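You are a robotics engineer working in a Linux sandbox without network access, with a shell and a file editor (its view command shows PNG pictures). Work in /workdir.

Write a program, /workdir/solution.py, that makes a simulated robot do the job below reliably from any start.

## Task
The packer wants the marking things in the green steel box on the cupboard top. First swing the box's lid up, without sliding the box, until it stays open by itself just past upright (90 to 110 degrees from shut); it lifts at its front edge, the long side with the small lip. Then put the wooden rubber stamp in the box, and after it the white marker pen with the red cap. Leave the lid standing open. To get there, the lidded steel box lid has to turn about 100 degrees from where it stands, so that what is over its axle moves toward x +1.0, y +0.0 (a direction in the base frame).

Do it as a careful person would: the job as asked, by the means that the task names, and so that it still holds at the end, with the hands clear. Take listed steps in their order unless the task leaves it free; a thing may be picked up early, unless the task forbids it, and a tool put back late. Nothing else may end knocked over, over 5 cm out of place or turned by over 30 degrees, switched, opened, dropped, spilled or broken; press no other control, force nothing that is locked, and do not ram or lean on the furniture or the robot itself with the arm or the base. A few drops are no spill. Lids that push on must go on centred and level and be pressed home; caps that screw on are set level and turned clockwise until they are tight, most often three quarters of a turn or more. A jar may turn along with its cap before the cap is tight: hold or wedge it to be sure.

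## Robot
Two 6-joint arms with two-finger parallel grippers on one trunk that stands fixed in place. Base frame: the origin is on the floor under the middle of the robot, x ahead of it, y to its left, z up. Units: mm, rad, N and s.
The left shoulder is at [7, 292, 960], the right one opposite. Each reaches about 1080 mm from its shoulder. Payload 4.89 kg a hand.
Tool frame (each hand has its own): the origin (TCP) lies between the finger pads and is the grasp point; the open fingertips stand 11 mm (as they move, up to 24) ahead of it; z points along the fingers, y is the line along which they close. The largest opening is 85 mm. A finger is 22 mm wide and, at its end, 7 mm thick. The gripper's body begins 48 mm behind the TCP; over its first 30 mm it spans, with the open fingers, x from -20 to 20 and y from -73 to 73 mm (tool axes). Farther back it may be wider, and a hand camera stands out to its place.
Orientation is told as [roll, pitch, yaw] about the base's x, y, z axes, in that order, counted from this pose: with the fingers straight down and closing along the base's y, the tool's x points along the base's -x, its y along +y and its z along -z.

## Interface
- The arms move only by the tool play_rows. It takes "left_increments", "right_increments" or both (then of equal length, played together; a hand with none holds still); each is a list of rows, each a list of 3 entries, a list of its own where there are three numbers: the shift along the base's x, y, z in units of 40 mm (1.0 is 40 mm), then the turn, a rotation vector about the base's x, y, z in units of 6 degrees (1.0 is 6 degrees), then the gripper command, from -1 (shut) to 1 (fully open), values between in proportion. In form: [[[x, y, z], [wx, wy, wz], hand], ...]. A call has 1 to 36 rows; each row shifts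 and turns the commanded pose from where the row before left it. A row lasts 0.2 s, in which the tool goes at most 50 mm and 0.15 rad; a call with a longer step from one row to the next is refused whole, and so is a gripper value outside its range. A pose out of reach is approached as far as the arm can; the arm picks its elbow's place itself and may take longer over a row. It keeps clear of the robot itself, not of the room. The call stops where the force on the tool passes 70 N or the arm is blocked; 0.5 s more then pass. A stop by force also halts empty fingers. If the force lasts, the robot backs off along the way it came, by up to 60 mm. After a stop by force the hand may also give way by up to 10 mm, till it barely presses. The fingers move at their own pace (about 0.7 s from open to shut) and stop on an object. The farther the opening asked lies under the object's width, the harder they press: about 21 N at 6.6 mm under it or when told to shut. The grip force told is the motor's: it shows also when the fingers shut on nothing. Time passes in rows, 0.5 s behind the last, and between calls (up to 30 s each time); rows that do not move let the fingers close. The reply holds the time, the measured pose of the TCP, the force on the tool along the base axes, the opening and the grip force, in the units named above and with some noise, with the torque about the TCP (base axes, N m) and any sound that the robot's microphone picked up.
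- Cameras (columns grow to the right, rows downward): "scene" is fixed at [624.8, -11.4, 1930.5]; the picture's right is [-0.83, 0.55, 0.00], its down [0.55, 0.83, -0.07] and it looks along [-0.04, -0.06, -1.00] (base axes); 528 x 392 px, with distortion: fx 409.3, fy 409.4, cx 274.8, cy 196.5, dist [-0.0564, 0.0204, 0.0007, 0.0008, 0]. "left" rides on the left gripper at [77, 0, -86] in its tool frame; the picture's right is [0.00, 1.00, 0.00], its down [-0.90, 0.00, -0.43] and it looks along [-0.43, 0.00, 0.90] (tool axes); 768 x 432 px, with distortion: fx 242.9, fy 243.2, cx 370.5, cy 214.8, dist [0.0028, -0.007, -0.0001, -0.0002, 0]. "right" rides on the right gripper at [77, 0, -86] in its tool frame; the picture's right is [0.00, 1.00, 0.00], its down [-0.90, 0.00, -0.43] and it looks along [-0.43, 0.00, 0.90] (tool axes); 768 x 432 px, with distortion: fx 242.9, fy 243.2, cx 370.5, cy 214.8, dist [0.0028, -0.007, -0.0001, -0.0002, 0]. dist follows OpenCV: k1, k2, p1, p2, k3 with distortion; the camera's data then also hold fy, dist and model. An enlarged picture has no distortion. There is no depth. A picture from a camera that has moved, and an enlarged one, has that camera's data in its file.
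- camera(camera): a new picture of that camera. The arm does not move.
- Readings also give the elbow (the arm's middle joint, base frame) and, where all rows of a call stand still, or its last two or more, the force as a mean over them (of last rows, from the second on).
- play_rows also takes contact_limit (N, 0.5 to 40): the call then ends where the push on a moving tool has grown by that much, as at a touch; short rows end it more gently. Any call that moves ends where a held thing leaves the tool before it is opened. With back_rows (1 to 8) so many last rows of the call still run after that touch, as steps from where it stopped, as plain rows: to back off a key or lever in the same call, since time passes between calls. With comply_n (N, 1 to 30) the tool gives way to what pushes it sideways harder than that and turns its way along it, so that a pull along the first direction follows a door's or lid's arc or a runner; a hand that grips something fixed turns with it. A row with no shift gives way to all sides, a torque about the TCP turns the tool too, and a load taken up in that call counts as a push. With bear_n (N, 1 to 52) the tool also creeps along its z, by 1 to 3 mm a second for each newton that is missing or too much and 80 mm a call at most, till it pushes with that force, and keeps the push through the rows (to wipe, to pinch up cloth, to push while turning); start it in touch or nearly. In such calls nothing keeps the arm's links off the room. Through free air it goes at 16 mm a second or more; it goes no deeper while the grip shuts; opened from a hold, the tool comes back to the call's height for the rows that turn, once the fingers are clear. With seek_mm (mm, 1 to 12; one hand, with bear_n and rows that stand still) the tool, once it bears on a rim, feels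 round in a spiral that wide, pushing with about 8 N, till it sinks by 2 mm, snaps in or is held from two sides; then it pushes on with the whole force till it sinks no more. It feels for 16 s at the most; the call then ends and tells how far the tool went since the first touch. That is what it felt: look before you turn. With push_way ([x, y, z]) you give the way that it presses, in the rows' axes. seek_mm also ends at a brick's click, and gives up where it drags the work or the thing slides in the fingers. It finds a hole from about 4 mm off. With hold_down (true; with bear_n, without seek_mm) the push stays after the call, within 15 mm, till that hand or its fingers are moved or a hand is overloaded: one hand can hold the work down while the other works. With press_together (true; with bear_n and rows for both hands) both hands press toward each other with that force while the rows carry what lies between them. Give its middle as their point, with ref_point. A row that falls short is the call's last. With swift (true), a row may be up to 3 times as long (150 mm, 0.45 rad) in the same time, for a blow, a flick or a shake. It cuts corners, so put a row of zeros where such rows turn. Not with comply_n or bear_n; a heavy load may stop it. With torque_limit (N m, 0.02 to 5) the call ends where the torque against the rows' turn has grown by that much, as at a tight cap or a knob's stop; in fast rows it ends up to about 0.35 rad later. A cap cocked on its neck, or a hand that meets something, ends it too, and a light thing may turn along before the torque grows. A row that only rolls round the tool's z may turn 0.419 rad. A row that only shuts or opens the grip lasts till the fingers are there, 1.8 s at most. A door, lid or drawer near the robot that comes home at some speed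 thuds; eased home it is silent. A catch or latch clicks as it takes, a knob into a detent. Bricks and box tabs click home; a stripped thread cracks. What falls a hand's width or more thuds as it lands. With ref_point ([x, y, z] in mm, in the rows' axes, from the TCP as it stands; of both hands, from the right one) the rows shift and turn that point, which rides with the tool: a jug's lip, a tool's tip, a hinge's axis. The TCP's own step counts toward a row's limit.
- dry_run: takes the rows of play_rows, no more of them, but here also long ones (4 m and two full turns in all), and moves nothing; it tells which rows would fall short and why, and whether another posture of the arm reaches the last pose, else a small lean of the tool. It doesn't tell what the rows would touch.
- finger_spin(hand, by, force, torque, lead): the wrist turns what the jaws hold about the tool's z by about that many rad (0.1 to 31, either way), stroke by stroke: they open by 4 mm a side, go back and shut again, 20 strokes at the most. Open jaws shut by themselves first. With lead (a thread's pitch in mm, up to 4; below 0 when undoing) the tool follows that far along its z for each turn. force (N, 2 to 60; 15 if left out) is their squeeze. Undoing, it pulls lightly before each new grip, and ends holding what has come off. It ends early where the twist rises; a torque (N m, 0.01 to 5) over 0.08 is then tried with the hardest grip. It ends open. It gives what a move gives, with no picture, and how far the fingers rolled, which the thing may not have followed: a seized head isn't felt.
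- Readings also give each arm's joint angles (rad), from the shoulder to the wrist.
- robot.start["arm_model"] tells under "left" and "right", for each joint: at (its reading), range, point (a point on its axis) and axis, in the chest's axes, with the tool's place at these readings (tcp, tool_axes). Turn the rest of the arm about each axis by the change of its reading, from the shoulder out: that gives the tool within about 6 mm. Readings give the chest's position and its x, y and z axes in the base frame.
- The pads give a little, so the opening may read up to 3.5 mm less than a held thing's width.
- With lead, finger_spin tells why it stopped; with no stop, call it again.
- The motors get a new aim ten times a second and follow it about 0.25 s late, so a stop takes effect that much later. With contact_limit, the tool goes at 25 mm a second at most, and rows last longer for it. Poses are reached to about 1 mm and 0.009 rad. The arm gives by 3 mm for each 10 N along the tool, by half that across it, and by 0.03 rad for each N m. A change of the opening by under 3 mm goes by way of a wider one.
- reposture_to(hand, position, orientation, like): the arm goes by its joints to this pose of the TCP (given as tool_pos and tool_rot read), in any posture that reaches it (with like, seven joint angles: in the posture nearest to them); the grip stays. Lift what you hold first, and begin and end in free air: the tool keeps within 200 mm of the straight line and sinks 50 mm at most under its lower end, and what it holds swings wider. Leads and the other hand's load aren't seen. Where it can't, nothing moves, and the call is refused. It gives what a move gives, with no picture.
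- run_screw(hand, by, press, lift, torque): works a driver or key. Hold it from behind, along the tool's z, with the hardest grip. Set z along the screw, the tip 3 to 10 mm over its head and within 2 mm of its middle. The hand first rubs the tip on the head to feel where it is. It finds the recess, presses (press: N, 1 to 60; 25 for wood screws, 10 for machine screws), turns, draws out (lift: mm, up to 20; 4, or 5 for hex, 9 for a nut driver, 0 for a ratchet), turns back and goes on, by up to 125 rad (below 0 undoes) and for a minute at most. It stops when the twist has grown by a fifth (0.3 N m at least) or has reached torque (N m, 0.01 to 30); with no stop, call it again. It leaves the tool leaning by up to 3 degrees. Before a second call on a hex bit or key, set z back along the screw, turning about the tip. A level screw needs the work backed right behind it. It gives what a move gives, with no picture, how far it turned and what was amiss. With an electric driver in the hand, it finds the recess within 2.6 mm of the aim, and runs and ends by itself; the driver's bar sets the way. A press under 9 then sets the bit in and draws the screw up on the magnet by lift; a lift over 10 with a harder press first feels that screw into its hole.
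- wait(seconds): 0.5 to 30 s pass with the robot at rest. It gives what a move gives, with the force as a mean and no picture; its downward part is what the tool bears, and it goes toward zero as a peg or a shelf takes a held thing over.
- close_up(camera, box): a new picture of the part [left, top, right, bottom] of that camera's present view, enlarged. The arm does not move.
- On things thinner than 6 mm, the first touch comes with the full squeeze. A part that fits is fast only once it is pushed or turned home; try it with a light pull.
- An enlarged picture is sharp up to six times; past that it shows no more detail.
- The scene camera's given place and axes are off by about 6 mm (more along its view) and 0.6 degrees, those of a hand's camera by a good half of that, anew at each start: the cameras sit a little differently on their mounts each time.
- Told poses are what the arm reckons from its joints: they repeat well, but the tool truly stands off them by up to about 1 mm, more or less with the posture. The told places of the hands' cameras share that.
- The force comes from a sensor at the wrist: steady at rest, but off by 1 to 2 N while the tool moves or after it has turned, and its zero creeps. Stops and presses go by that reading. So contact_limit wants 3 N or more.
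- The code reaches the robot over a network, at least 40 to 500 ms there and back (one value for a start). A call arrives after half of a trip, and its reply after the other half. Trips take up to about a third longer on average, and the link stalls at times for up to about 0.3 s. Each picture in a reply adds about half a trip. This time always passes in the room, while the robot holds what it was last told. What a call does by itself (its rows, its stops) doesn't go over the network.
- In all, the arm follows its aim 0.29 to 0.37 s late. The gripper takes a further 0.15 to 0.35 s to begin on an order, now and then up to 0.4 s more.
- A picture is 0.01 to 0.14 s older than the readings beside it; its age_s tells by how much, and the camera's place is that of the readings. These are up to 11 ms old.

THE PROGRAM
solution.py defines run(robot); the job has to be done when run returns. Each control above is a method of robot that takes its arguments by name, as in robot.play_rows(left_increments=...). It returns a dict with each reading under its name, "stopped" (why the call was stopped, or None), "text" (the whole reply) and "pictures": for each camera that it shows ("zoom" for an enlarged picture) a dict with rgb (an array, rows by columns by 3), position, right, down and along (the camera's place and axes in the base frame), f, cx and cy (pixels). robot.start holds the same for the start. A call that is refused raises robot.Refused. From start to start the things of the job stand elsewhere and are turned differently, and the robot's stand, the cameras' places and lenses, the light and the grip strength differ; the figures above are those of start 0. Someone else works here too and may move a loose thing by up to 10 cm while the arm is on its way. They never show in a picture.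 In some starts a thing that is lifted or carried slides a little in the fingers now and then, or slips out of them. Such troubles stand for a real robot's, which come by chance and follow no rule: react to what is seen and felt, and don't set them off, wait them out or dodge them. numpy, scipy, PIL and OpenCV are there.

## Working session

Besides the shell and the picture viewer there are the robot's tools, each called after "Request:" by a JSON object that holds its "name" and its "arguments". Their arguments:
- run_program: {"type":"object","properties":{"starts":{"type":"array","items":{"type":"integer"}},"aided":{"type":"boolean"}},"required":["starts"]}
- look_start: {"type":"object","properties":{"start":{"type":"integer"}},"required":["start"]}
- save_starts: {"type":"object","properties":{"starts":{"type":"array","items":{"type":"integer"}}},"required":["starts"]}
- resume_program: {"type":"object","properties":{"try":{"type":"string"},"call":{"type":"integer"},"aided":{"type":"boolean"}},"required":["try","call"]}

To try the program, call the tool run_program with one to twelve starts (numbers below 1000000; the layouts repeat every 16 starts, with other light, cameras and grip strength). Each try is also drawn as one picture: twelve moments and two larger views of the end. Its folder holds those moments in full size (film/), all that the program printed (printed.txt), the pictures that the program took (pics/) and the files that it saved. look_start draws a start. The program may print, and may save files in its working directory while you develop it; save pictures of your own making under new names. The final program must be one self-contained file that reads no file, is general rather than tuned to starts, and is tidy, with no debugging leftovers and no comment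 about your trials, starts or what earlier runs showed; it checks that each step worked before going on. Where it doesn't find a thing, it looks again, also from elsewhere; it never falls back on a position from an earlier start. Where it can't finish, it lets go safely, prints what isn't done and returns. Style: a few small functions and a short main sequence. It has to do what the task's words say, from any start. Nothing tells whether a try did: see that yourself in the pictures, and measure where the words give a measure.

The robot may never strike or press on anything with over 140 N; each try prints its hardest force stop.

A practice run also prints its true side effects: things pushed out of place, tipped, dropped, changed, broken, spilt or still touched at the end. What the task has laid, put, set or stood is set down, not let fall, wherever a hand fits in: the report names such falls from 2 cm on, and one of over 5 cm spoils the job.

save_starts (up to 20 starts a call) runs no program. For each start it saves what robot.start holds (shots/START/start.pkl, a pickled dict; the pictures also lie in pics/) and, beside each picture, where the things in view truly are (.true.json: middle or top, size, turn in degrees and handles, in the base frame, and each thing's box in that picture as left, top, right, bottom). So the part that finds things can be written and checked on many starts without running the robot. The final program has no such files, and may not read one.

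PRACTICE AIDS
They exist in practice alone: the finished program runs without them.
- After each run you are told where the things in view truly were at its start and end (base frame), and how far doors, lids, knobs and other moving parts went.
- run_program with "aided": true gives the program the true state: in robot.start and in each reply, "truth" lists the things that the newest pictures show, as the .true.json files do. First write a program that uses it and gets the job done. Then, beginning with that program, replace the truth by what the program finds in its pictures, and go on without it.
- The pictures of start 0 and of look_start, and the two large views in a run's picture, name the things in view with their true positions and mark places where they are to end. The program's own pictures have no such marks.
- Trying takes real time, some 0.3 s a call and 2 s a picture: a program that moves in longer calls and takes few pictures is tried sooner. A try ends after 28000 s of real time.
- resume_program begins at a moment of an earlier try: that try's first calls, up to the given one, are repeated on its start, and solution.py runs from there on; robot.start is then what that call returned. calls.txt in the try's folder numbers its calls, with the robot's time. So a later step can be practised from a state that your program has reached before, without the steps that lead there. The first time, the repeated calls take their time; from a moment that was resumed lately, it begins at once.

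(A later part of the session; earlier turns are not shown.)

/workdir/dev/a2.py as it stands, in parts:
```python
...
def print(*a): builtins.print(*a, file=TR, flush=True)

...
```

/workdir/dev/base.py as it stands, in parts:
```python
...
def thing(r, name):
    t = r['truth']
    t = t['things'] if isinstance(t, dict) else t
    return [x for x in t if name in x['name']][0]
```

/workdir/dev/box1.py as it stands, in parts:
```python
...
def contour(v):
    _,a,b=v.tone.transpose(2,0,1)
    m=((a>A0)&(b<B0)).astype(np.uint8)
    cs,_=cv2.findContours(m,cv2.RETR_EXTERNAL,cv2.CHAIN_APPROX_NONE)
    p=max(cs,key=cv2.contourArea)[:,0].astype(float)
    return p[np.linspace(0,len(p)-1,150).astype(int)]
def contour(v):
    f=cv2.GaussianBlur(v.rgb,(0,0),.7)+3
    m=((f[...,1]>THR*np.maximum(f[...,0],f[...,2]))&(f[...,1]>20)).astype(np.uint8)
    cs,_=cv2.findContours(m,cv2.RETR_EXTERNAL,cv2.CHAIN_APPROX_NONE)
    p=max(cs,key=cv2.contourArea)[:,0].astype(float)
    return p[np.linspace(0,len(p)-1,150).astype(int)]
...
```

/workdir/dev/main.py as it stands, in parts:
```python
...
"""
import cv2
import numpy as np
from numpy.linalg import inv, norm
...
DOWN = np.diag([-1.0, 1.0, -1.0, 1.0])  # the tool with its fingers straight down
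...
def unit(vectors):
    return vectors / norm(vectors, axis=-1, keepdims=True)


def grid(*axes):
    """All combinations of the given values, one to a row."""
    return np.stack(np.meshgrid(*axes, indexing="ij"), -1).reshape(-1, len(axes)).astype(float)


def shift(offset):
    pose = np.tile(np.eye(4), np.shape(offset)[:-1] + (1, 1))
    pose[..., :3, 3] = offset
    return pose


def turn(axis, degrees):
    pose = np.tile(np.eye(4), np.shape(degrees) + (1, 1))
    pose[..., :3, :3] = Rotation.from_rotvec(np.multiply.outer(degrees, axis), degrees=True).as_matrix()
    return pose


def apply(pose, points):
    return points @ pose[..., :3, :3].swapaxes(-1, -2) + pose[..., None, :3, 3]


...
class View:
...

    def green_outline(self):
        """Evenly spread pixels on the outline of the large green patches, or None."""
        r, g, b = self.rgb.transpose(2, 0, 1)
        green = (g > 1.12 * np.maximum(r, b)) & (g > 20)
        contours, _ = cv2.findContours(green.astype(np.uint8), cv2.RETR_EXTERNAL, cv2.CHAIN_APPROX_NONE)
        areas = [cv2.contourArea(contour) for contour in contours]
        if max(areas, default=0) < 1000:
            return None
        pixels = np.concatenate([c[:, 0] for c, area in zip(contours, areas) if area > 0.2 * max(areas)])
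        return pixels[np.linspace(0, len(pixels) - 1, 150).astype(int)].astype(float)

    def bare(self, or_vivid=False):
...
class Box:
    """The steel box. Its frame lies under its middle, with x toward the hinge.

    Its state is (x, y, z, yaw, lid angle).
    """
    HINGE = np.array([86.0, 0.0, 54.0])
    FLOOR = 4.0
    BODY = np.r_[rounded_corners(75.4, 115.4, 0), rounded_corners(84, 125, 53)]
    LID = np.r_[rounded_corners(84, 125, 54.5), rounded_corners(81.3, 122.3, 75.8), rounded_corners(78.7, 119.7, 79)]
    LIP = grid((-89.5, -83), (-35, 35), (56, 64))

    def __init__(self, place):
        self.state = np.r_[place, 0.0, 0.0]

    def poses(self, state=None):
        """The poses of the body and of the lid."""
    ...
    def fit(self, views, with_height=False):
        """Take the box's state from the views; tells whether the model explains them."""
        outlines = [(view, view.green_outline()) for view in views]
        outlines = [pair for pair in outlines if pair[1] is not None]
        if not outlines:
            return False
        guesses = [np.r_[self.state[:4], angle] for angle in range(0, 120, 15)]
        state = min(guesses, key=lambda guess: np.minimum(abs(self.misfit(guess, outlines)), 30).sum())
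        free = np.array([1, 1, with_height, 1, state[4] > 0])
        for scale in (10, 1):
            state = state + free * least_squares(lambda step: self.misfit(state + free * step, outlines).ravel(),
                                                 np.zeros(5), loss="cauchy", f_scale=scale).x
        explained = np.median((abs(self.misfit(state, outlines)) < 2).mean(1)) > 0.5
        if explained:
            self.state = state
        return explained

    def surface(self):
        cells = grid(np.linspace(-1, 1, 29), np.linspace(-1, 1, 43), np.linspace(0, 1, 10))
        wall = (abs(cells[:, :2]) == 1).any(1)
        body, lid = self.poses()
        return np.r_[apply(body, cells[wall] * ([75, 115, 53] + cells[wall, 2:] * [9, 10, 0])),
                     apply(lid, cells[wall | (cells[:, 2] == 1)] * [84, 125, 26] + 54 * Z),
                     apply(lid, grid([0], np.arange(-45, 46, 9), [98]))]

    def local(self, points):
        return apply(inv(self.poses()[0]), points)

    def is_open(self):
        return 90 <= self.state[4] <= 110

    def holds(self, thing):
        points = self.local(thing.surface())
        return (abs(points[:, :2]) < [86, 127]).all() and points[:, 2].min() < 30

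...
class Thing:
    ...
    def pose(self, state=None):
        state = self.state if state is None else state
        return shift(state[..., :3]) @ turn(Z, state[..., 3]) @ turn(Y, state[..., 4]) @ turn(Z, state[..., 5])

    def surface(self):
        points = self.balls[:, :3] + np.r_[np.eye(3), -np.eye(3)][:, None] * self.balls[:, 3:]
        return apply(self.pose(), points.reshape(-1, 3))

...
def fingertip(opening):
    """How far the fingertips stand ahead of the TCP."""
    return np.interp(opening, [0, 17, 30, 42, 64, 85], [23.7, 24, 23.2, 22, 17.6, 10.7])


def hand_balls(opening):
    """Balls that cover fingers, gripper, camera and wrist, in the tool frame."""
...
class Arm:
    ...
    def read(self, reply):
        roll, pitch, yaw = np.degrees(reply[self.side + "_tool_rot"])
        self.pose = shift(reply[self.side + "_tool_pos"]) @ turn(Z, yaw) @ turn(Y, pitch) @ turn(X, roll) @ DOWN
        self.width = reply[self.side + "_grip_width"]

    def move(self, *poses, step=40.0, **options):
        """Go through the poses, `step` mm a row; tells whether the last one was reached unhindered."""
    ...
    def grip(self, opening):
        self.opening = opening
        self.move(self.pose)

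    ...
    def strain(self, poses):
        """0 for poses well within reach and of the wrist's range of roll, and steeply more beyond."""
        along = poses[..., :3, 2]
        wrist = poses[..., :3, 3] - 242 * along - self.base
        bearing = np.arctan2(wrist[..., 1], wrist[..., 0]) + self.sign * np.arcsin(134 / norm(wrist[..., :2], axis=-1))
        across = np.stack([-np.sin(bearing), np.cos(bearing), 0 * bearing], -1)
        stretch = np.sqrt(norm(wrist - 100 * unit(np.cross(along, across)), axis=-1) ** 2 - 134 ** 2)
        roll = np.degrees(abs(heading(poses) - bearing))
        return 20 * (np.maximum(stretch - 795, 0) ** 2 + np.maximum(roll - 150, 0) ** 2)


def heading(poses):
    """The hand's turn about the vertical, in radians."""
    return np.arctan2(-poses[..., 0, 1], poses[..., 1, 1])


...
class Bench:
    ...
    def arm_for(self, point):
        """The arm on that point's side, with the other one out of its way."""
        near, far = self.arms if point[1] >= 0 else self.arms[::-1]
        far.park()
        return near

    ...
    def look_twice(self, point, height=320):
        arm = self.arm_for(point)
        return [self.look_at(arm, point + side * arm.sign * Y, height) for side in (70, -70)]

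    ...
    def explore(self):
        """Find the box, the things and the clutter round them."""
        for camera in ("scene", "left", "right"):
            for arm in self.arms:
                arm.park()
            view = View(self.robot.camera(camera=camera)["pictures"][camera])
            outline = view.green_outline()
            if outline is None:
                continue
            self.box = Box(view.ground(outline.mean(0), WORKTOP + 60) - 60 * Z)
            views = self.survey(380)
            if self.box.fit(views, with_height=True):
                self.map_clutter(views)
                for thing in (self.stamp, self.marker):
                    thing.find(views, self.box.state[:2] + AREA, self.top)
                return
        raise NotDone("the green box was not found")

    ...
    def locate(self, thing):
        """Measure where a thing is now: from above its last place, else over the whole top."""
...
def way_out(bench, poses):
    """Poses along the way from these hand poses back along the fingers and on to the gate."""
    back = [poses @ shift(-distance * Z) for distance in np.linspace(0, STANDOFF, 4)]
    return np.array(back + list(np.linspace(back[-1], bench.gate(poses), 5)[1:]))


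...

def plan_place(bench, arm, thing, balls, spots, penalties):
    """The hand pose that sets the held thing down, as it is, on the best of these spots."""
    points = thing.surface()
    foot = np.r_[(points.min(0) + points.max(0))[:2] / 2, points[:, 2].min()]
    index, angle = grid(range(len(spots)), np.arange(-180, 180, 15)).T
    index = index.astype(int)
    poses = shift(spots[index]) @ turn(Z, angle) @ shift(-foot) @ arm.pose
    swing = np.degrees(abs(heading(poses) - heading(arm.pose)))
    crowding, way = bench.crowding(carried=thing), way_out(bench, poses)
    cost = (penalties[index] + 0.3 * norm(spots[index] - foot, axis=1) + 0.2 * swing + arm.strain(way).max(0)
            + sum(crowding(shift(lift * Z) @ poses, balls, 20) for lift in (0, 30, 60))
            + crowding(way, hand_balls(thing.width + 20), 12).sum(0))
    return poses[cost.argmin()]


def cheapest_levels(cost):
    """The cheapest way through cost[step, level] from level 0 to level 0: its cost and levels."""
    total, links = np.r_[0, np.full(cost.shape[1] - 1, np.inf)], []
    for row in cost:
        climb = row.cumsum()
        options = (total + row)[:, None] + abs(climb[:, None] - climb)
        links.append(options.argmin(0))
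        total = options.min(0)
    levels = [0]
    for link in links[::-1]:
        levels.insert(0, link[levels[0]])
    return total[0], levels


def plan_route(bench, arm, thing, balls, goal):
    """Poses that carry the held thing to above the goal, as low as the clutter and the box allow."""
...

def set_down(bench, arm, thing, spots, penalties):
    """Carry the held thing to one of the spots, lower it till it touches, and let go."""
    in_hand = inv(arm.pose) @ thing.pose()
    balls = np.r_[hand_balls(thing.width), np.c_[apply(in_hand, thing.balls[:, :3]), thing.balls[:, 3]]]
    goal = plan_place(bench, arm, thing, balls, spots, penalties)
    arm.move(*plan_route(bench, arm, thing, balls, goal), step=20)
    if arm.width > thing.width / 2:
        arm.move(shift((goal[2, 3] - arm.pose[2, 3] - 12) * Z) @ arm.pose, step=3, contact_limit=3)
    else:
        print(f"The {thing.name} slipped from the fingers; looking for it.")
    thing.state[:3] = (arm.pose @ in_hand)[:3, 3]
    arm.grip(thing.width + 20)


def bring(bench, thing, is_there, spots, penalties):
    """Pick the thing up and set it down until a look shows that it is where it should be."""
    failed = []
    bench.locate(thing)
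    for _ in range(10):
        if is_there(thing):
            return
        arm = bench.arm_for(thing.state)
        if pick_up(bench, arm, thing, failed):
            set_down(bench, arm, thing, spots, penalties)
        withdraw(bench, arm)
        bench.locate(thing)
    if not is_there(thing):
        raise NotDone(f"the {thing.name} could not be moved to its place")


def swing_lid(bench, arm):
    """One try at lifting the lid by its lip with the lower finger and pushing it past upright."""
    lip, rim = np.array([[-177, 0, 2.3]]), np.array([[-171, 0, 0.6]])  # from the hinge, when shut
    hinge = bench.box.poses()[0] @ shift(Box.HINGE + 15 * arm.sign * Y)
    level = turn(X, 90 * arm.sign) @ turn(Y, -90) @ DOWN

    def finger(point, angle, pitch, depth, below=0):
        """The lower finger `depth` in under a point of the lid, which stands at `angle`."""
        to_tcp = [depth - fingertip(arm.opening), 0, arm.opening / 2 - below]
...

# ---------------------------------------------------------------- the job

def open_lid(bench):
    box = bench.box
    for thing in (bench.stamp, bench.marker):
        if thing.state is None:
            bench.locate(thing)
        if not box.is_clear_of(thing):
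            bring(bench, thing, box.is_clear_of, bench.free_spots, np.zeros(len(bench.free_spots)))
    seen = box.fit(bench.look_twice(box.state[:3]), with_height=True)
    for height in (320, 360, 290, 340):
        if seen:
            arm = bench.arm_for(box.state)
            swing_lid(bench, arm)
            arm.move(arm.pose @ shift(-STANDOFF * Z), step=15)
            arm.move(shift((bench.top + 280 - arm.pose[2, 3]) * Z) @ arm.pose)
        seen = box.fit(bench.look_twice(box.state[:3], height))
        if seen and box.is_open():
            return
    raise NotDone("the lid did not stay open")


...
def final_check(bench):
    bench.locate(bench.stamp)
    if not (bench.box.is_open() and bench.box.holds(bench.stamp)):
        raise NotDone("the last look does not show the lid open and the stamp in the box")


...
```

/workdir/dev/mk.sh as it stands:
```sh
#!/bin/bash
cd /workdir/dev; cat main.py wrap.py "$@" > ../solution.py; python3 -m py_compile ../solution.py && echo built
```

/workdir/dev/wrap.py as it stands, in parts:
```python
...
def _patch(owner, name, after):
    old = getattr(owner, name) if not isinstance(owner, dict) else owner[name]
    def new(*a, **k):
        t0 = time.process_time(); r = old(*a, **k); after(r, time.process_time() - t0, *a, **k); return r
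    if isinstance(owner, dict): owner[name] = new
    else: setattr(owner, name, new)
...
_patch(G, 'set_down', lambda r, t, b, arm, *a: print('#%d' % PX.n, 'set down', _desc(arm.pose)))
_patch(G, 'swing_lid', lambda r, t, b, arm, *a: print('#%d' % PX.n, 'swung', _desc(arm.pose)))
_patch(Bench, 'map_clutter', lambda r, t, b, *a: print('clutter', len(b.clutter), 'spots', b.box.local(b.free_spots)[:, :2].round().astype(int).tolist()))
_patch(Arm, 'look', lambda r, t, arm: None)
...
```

View /workdir/dev/m0.png

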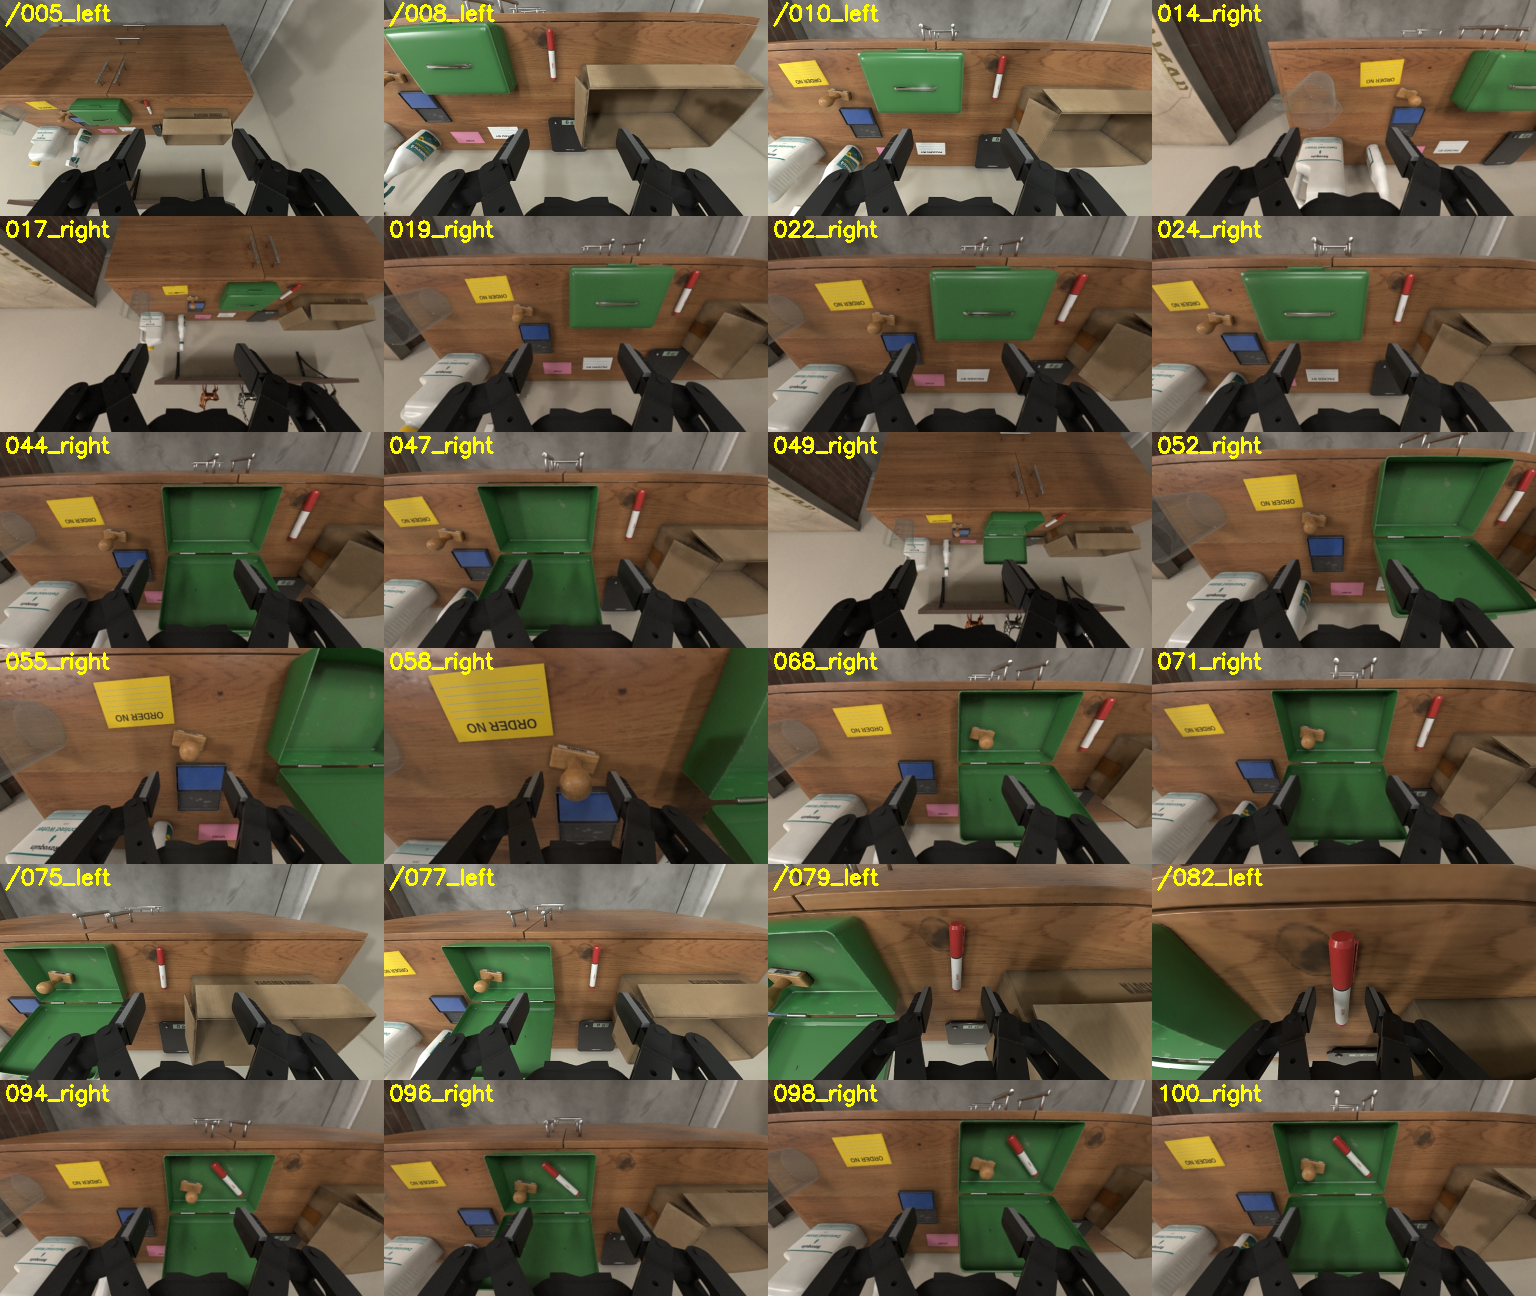

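```bash
cd /workdir/dev && python3 - <<'EOF'
s=open('main.py').read()
def rep(a,b):
    global s
    assert s.count(a)==1,(s.count(a),a)
    s=s.replace(a,b)
rep('''        bearing = np.arctan2(wrist[..., 1], wrist[..., 0]) + self.sign * np.arcsin(134 / norm(wrist[..., :2], axis=-1))
        across = np.stack([-np.sin(bearing), np.cos(bearing), 0 * bearing], -1)
        stretch = np.sqrt(norm(wrist - 100 * unit(np.cross(along, across)), axis=-1) ** 2 - 134 ** 2)
        roll = np.degrees(abs(heading(poses) - bearing))
        return 20 * (np.maximum(stretch - 795, 0) ** 2 + np.maximum(roll - 150, 0) ** 2)
''','''        span = np.maximum(norm(wrist[..., :2], axis=-1), 134)
        bearing = np.arctan2(wrist[..., 1], wrist[..., 0]) + self.sign * np.arcsin(134 / span)
        across = np.stack([-np.sin(bearing), np.cos(bearing), 0 * bearing], -1)
        stretch = norm(wrist - 100 * unit(np.cross(along, across)), axis=-1)
        roll = np.degrees(abs(heading(poses) - bearing))
        return 20 * (np.maximum([stretch - 806, 250 - span, roll - 150], 0) ** 2).sum(0)
''')
rep('''    def green_outline(self):
        """Evenly spread pixels on the outline of the large green patches, or None."""
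''','''    def beside_gripper(self, pixels):
        """Those of the pixels that are well clear of where a hand camera sees its own gripper."""
        across, down = ((pixels - self.middle) / self.focal).T
        return pixels[down < np.where(abs(across) < 0.25, 0.67, 0.1)]

    def green_outline(self):
        """The pixels on the outline of the large green patches."""
''')
rep('''        if max(areas, default=0) < 1000:
            return None
        pixels = np.concatenate([c[:, 0] for c, area in zip(contours, areas) if area > 0.2 * max(areas)])
        return pixels[np.linspace(0, len(pixels) - 1, 150).astype(int)].astype(float)
''','''        large = [contour[:, 0] for contour, area in zip(contours, areas) if area > max(1000, 0.2 * max(areas))]
        return np.concatenate(large + [np.empty((0, 2))])
''')
rep('''        outlines = [(view, view.green_outline()) for view in views]
        outlines = [pair for pair in outlines if pair[1] is not None]
''','''        outlines = [(view, view.beside_gripper(view.green_outline())) for view in views]
        outlines = [(view, pixels[np.arange(150) * len(pixels) // 150]) for view, pixels in outlines if len(pixels) > 150]
''')
rep('''            if outline is None:
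                continue
''','''            if not len(outline):
                continue
''')
a=s.index('def plan_place('); b=s.index('def cheapest_levels')
s=s[:a]+'''def plan_place(bench, arm, thing, grasp, balls, spots, penalties):
    """The hand pose that sets the thing down, as it lay at its grasp, on the best of these spots."""
    points = thing.surface()
    foot = np.r_[(points.min(0) + points.max(0))[:2] / 2, points[:, 2].min()]
    index, angle = grid(range(len(spots)), np.arange(-180, 180, 15)).T
    index = index.astype(int)
    poses = shift(spots[index]) @ turn(Z, angle) @ shift(-foot) @ grasp
    swing = np.degrees(abs(heading(poses) - heading(grasp)))
    crowding, way = bench.crowding(carried=thing), way_out(bench, poses)
    cost = (penalties[index] + 0.3 * norm(spots[index] - foot, axis=1) + 0.2 * swing + arm.strain(way).max(0)
            + sum(crowding(shift(lift * Z) @ poses, balls, 20) for lift in (0, 30, 60))
            + crowding(way, hand_balls(thing.width + 20), 12).sum(0))
    return poses[cost.argmin()]


'''+s[b:]
a=s.index('def set_down('); b=s.index('def bring(')
s=s[:a]+'''def lower(arm, height):
    """Lower the hand till it meets something; tells whether that was at about the expected height."""
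    for limit in (3, 6):
        arm.move(shift((height - 12 - arm.pose[2, 3]) * Z) @ arm.pose, step=3, contact_limit=limit)
        if arm.pose[2, 3] < height + 12:
            return True
    return False


def set_down(bench, arm, thing, spots, penalties):
    """Carry the held thing to one of the spots and let go once it rests; where it is blocked, try another."""
    grasp = arm.pose
    in_hand = inv(grasp) @ thing.pose()
    balls = np.r_[hand_balls(thing.width), np.c_[apply(in_hand, thing.balls[:, :3]), thing.balls[:, 3]]]
    for _ in range(5):
        goal = plan_place(bench, arm, thing, grasp, balls, spots, penalties)
        arrived = arm.move(*plan_route(bench, arm, thing, balls, goal), step=20)
        if arm.width < thing.width / 2:
            print(f"The {thing.name} slipped from the fingers; looking for it.")
            break
        if arrived and lower(arm, goal[2, 3]):
            break
        penalties = penalties + 3000 * (norm(spots[:, :2] - goal[:2, 3], axis=1) < 100)
    thing.state[:3] = (arm.pose @ in_hand)[:3, 3]
    arm.grip(thing.width + 20)


'''+s[b:]
a=s.index('def swing_lid('); b=s.index('# ---------------------------------------------------------------- the job')
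s=s[:a]+'''def lid_finger(arm, hinge, point, angle, pitch, depth, below=0.0, opening=50.0):
    """The hand pose with the lower finger `depth` in under a point of the lid, which stands at `angle`."""
    on_its_side = turn(X, 90 * arm.sign) @ turn(Y, -90) @ DOWN
    to_tcp = shift([depth - fingertip(opening), 0, opening / 2 - below])
    return hinge @ shift(apply(turn(Y, angle), point[None])[0]) @ turn(Y, pitch) @ to_tcp @ on_its_side


def feel_front(arm, hinge):
    """Touch the wall under the lip; gives the hinge's pose as felt, or None if the wall is not there."""
    far, before, near, wall, past = (lid_finger(arm, hinge, Box.LIP_EDGE, 0, 10, depth, below=8)
                                     for depth in (-110, -25, -2, 9.5, 15))
    arm.opening = 50
    if not (arm.move(shift(100 * Z) @ far, before) and arm.move(near, step=4, contact_limit=4)):
        return None
    if arm.move(past, step=1.5, contact_limit=3):
        return None
    return hinge @ shift(np.clip((arm.pose - wall)[:3, 3] @ hinge[:3, 0], -3, 3) * X)


def swing_lid(arm, hinge):
    """Lift the lid by its lip, slide the finger in under its rim and push it past upright."""
    lip, rim = partial(lid_finger, arm, hinge, Box.LIP_EDGE), partial(lid_finger, arm, hinge, Box.RIM)
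    strokes = [(50, 3, [lip(0, 10, 5.2, below=8), lip(0, 10, 5.2)]),
               (50, 40, [lip(angle, 10 + 1.24 * angle, 5.2) for angle in np.linspace(1, 50, 21)]),
               (50, 4, [lip(50, 72, 30)]),
               (50, 40, [rim(50, pitch, 24) for pitch in np.linspace(71, 45, 7)]
                + [rim(angle, 45, 24) for angle in np.linspace(52, 68, 6)]),
               (25, 2, [rim(70, 45, 24, opening=25)]),
               (25, 40, [rim(angle, 45, 24, opening=25) for angle in np.linspace(71, 100, 24)])]
    for opening, step, poses in strokes:
        arm.opening = opening
        if not arm.move(*poses, step=step):
            break
    arm.grip(50)


'''+s[b:]
rep('''    FLOOR = 4.0
''','''    LIP_EDGE, RIM = np.array([[-177, 0, 2.3], [-171, 0, 0.6]])  # from the hinge, with the lid shut
    FLOOR = 4.0
''')
rep('''    for height in (320, 360, 290, 340):
        if seen:
            arm = bench.arm_for(box.state)
            swing_lid(bench, arm)
''','''    for height in (400, 420, 380, 400):
        if seen:
            arm = bench.arm_for(box.state)
            hinge = feel_front(arm, box.poses()[0] @ shift(Box.HINGE + 15 * arm.sign * Y))
            if hinge is not None:
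                swing_lid(arm, hinge)
''')
rep('''    bench.locate(bench.stamp)
    if not (bench.box.is_open() and bench.box.holds(bench.stamp)):
''','''    box = bench.box
    bench.locate(bench.stamp)
    if not (box.fit(bench.look_twice(box.state[:3], 400)) and box.is_open() and box.holds(bench.stamp)):
''')
rep('''import cv2
import numpy''','''from functools import partial

import cv2
import numpy''')
open('main.py','w').write(s)
w=open('wrap.py').read()
w=w.replace("_patch(G, 'swing_lid', lambda r, t, b, arm, *a:","_patch(G, 'swing_lid', lambda r, t, arm, *a:")
w=w.replace("'spots', b.box.local(b.free_spots)[:, :2].round().astype(int).tolist()","'spots', len(b.free_spots)")
open('wrap.py','w').write(w)
EOF
./mk.sh
```

```text
built
```

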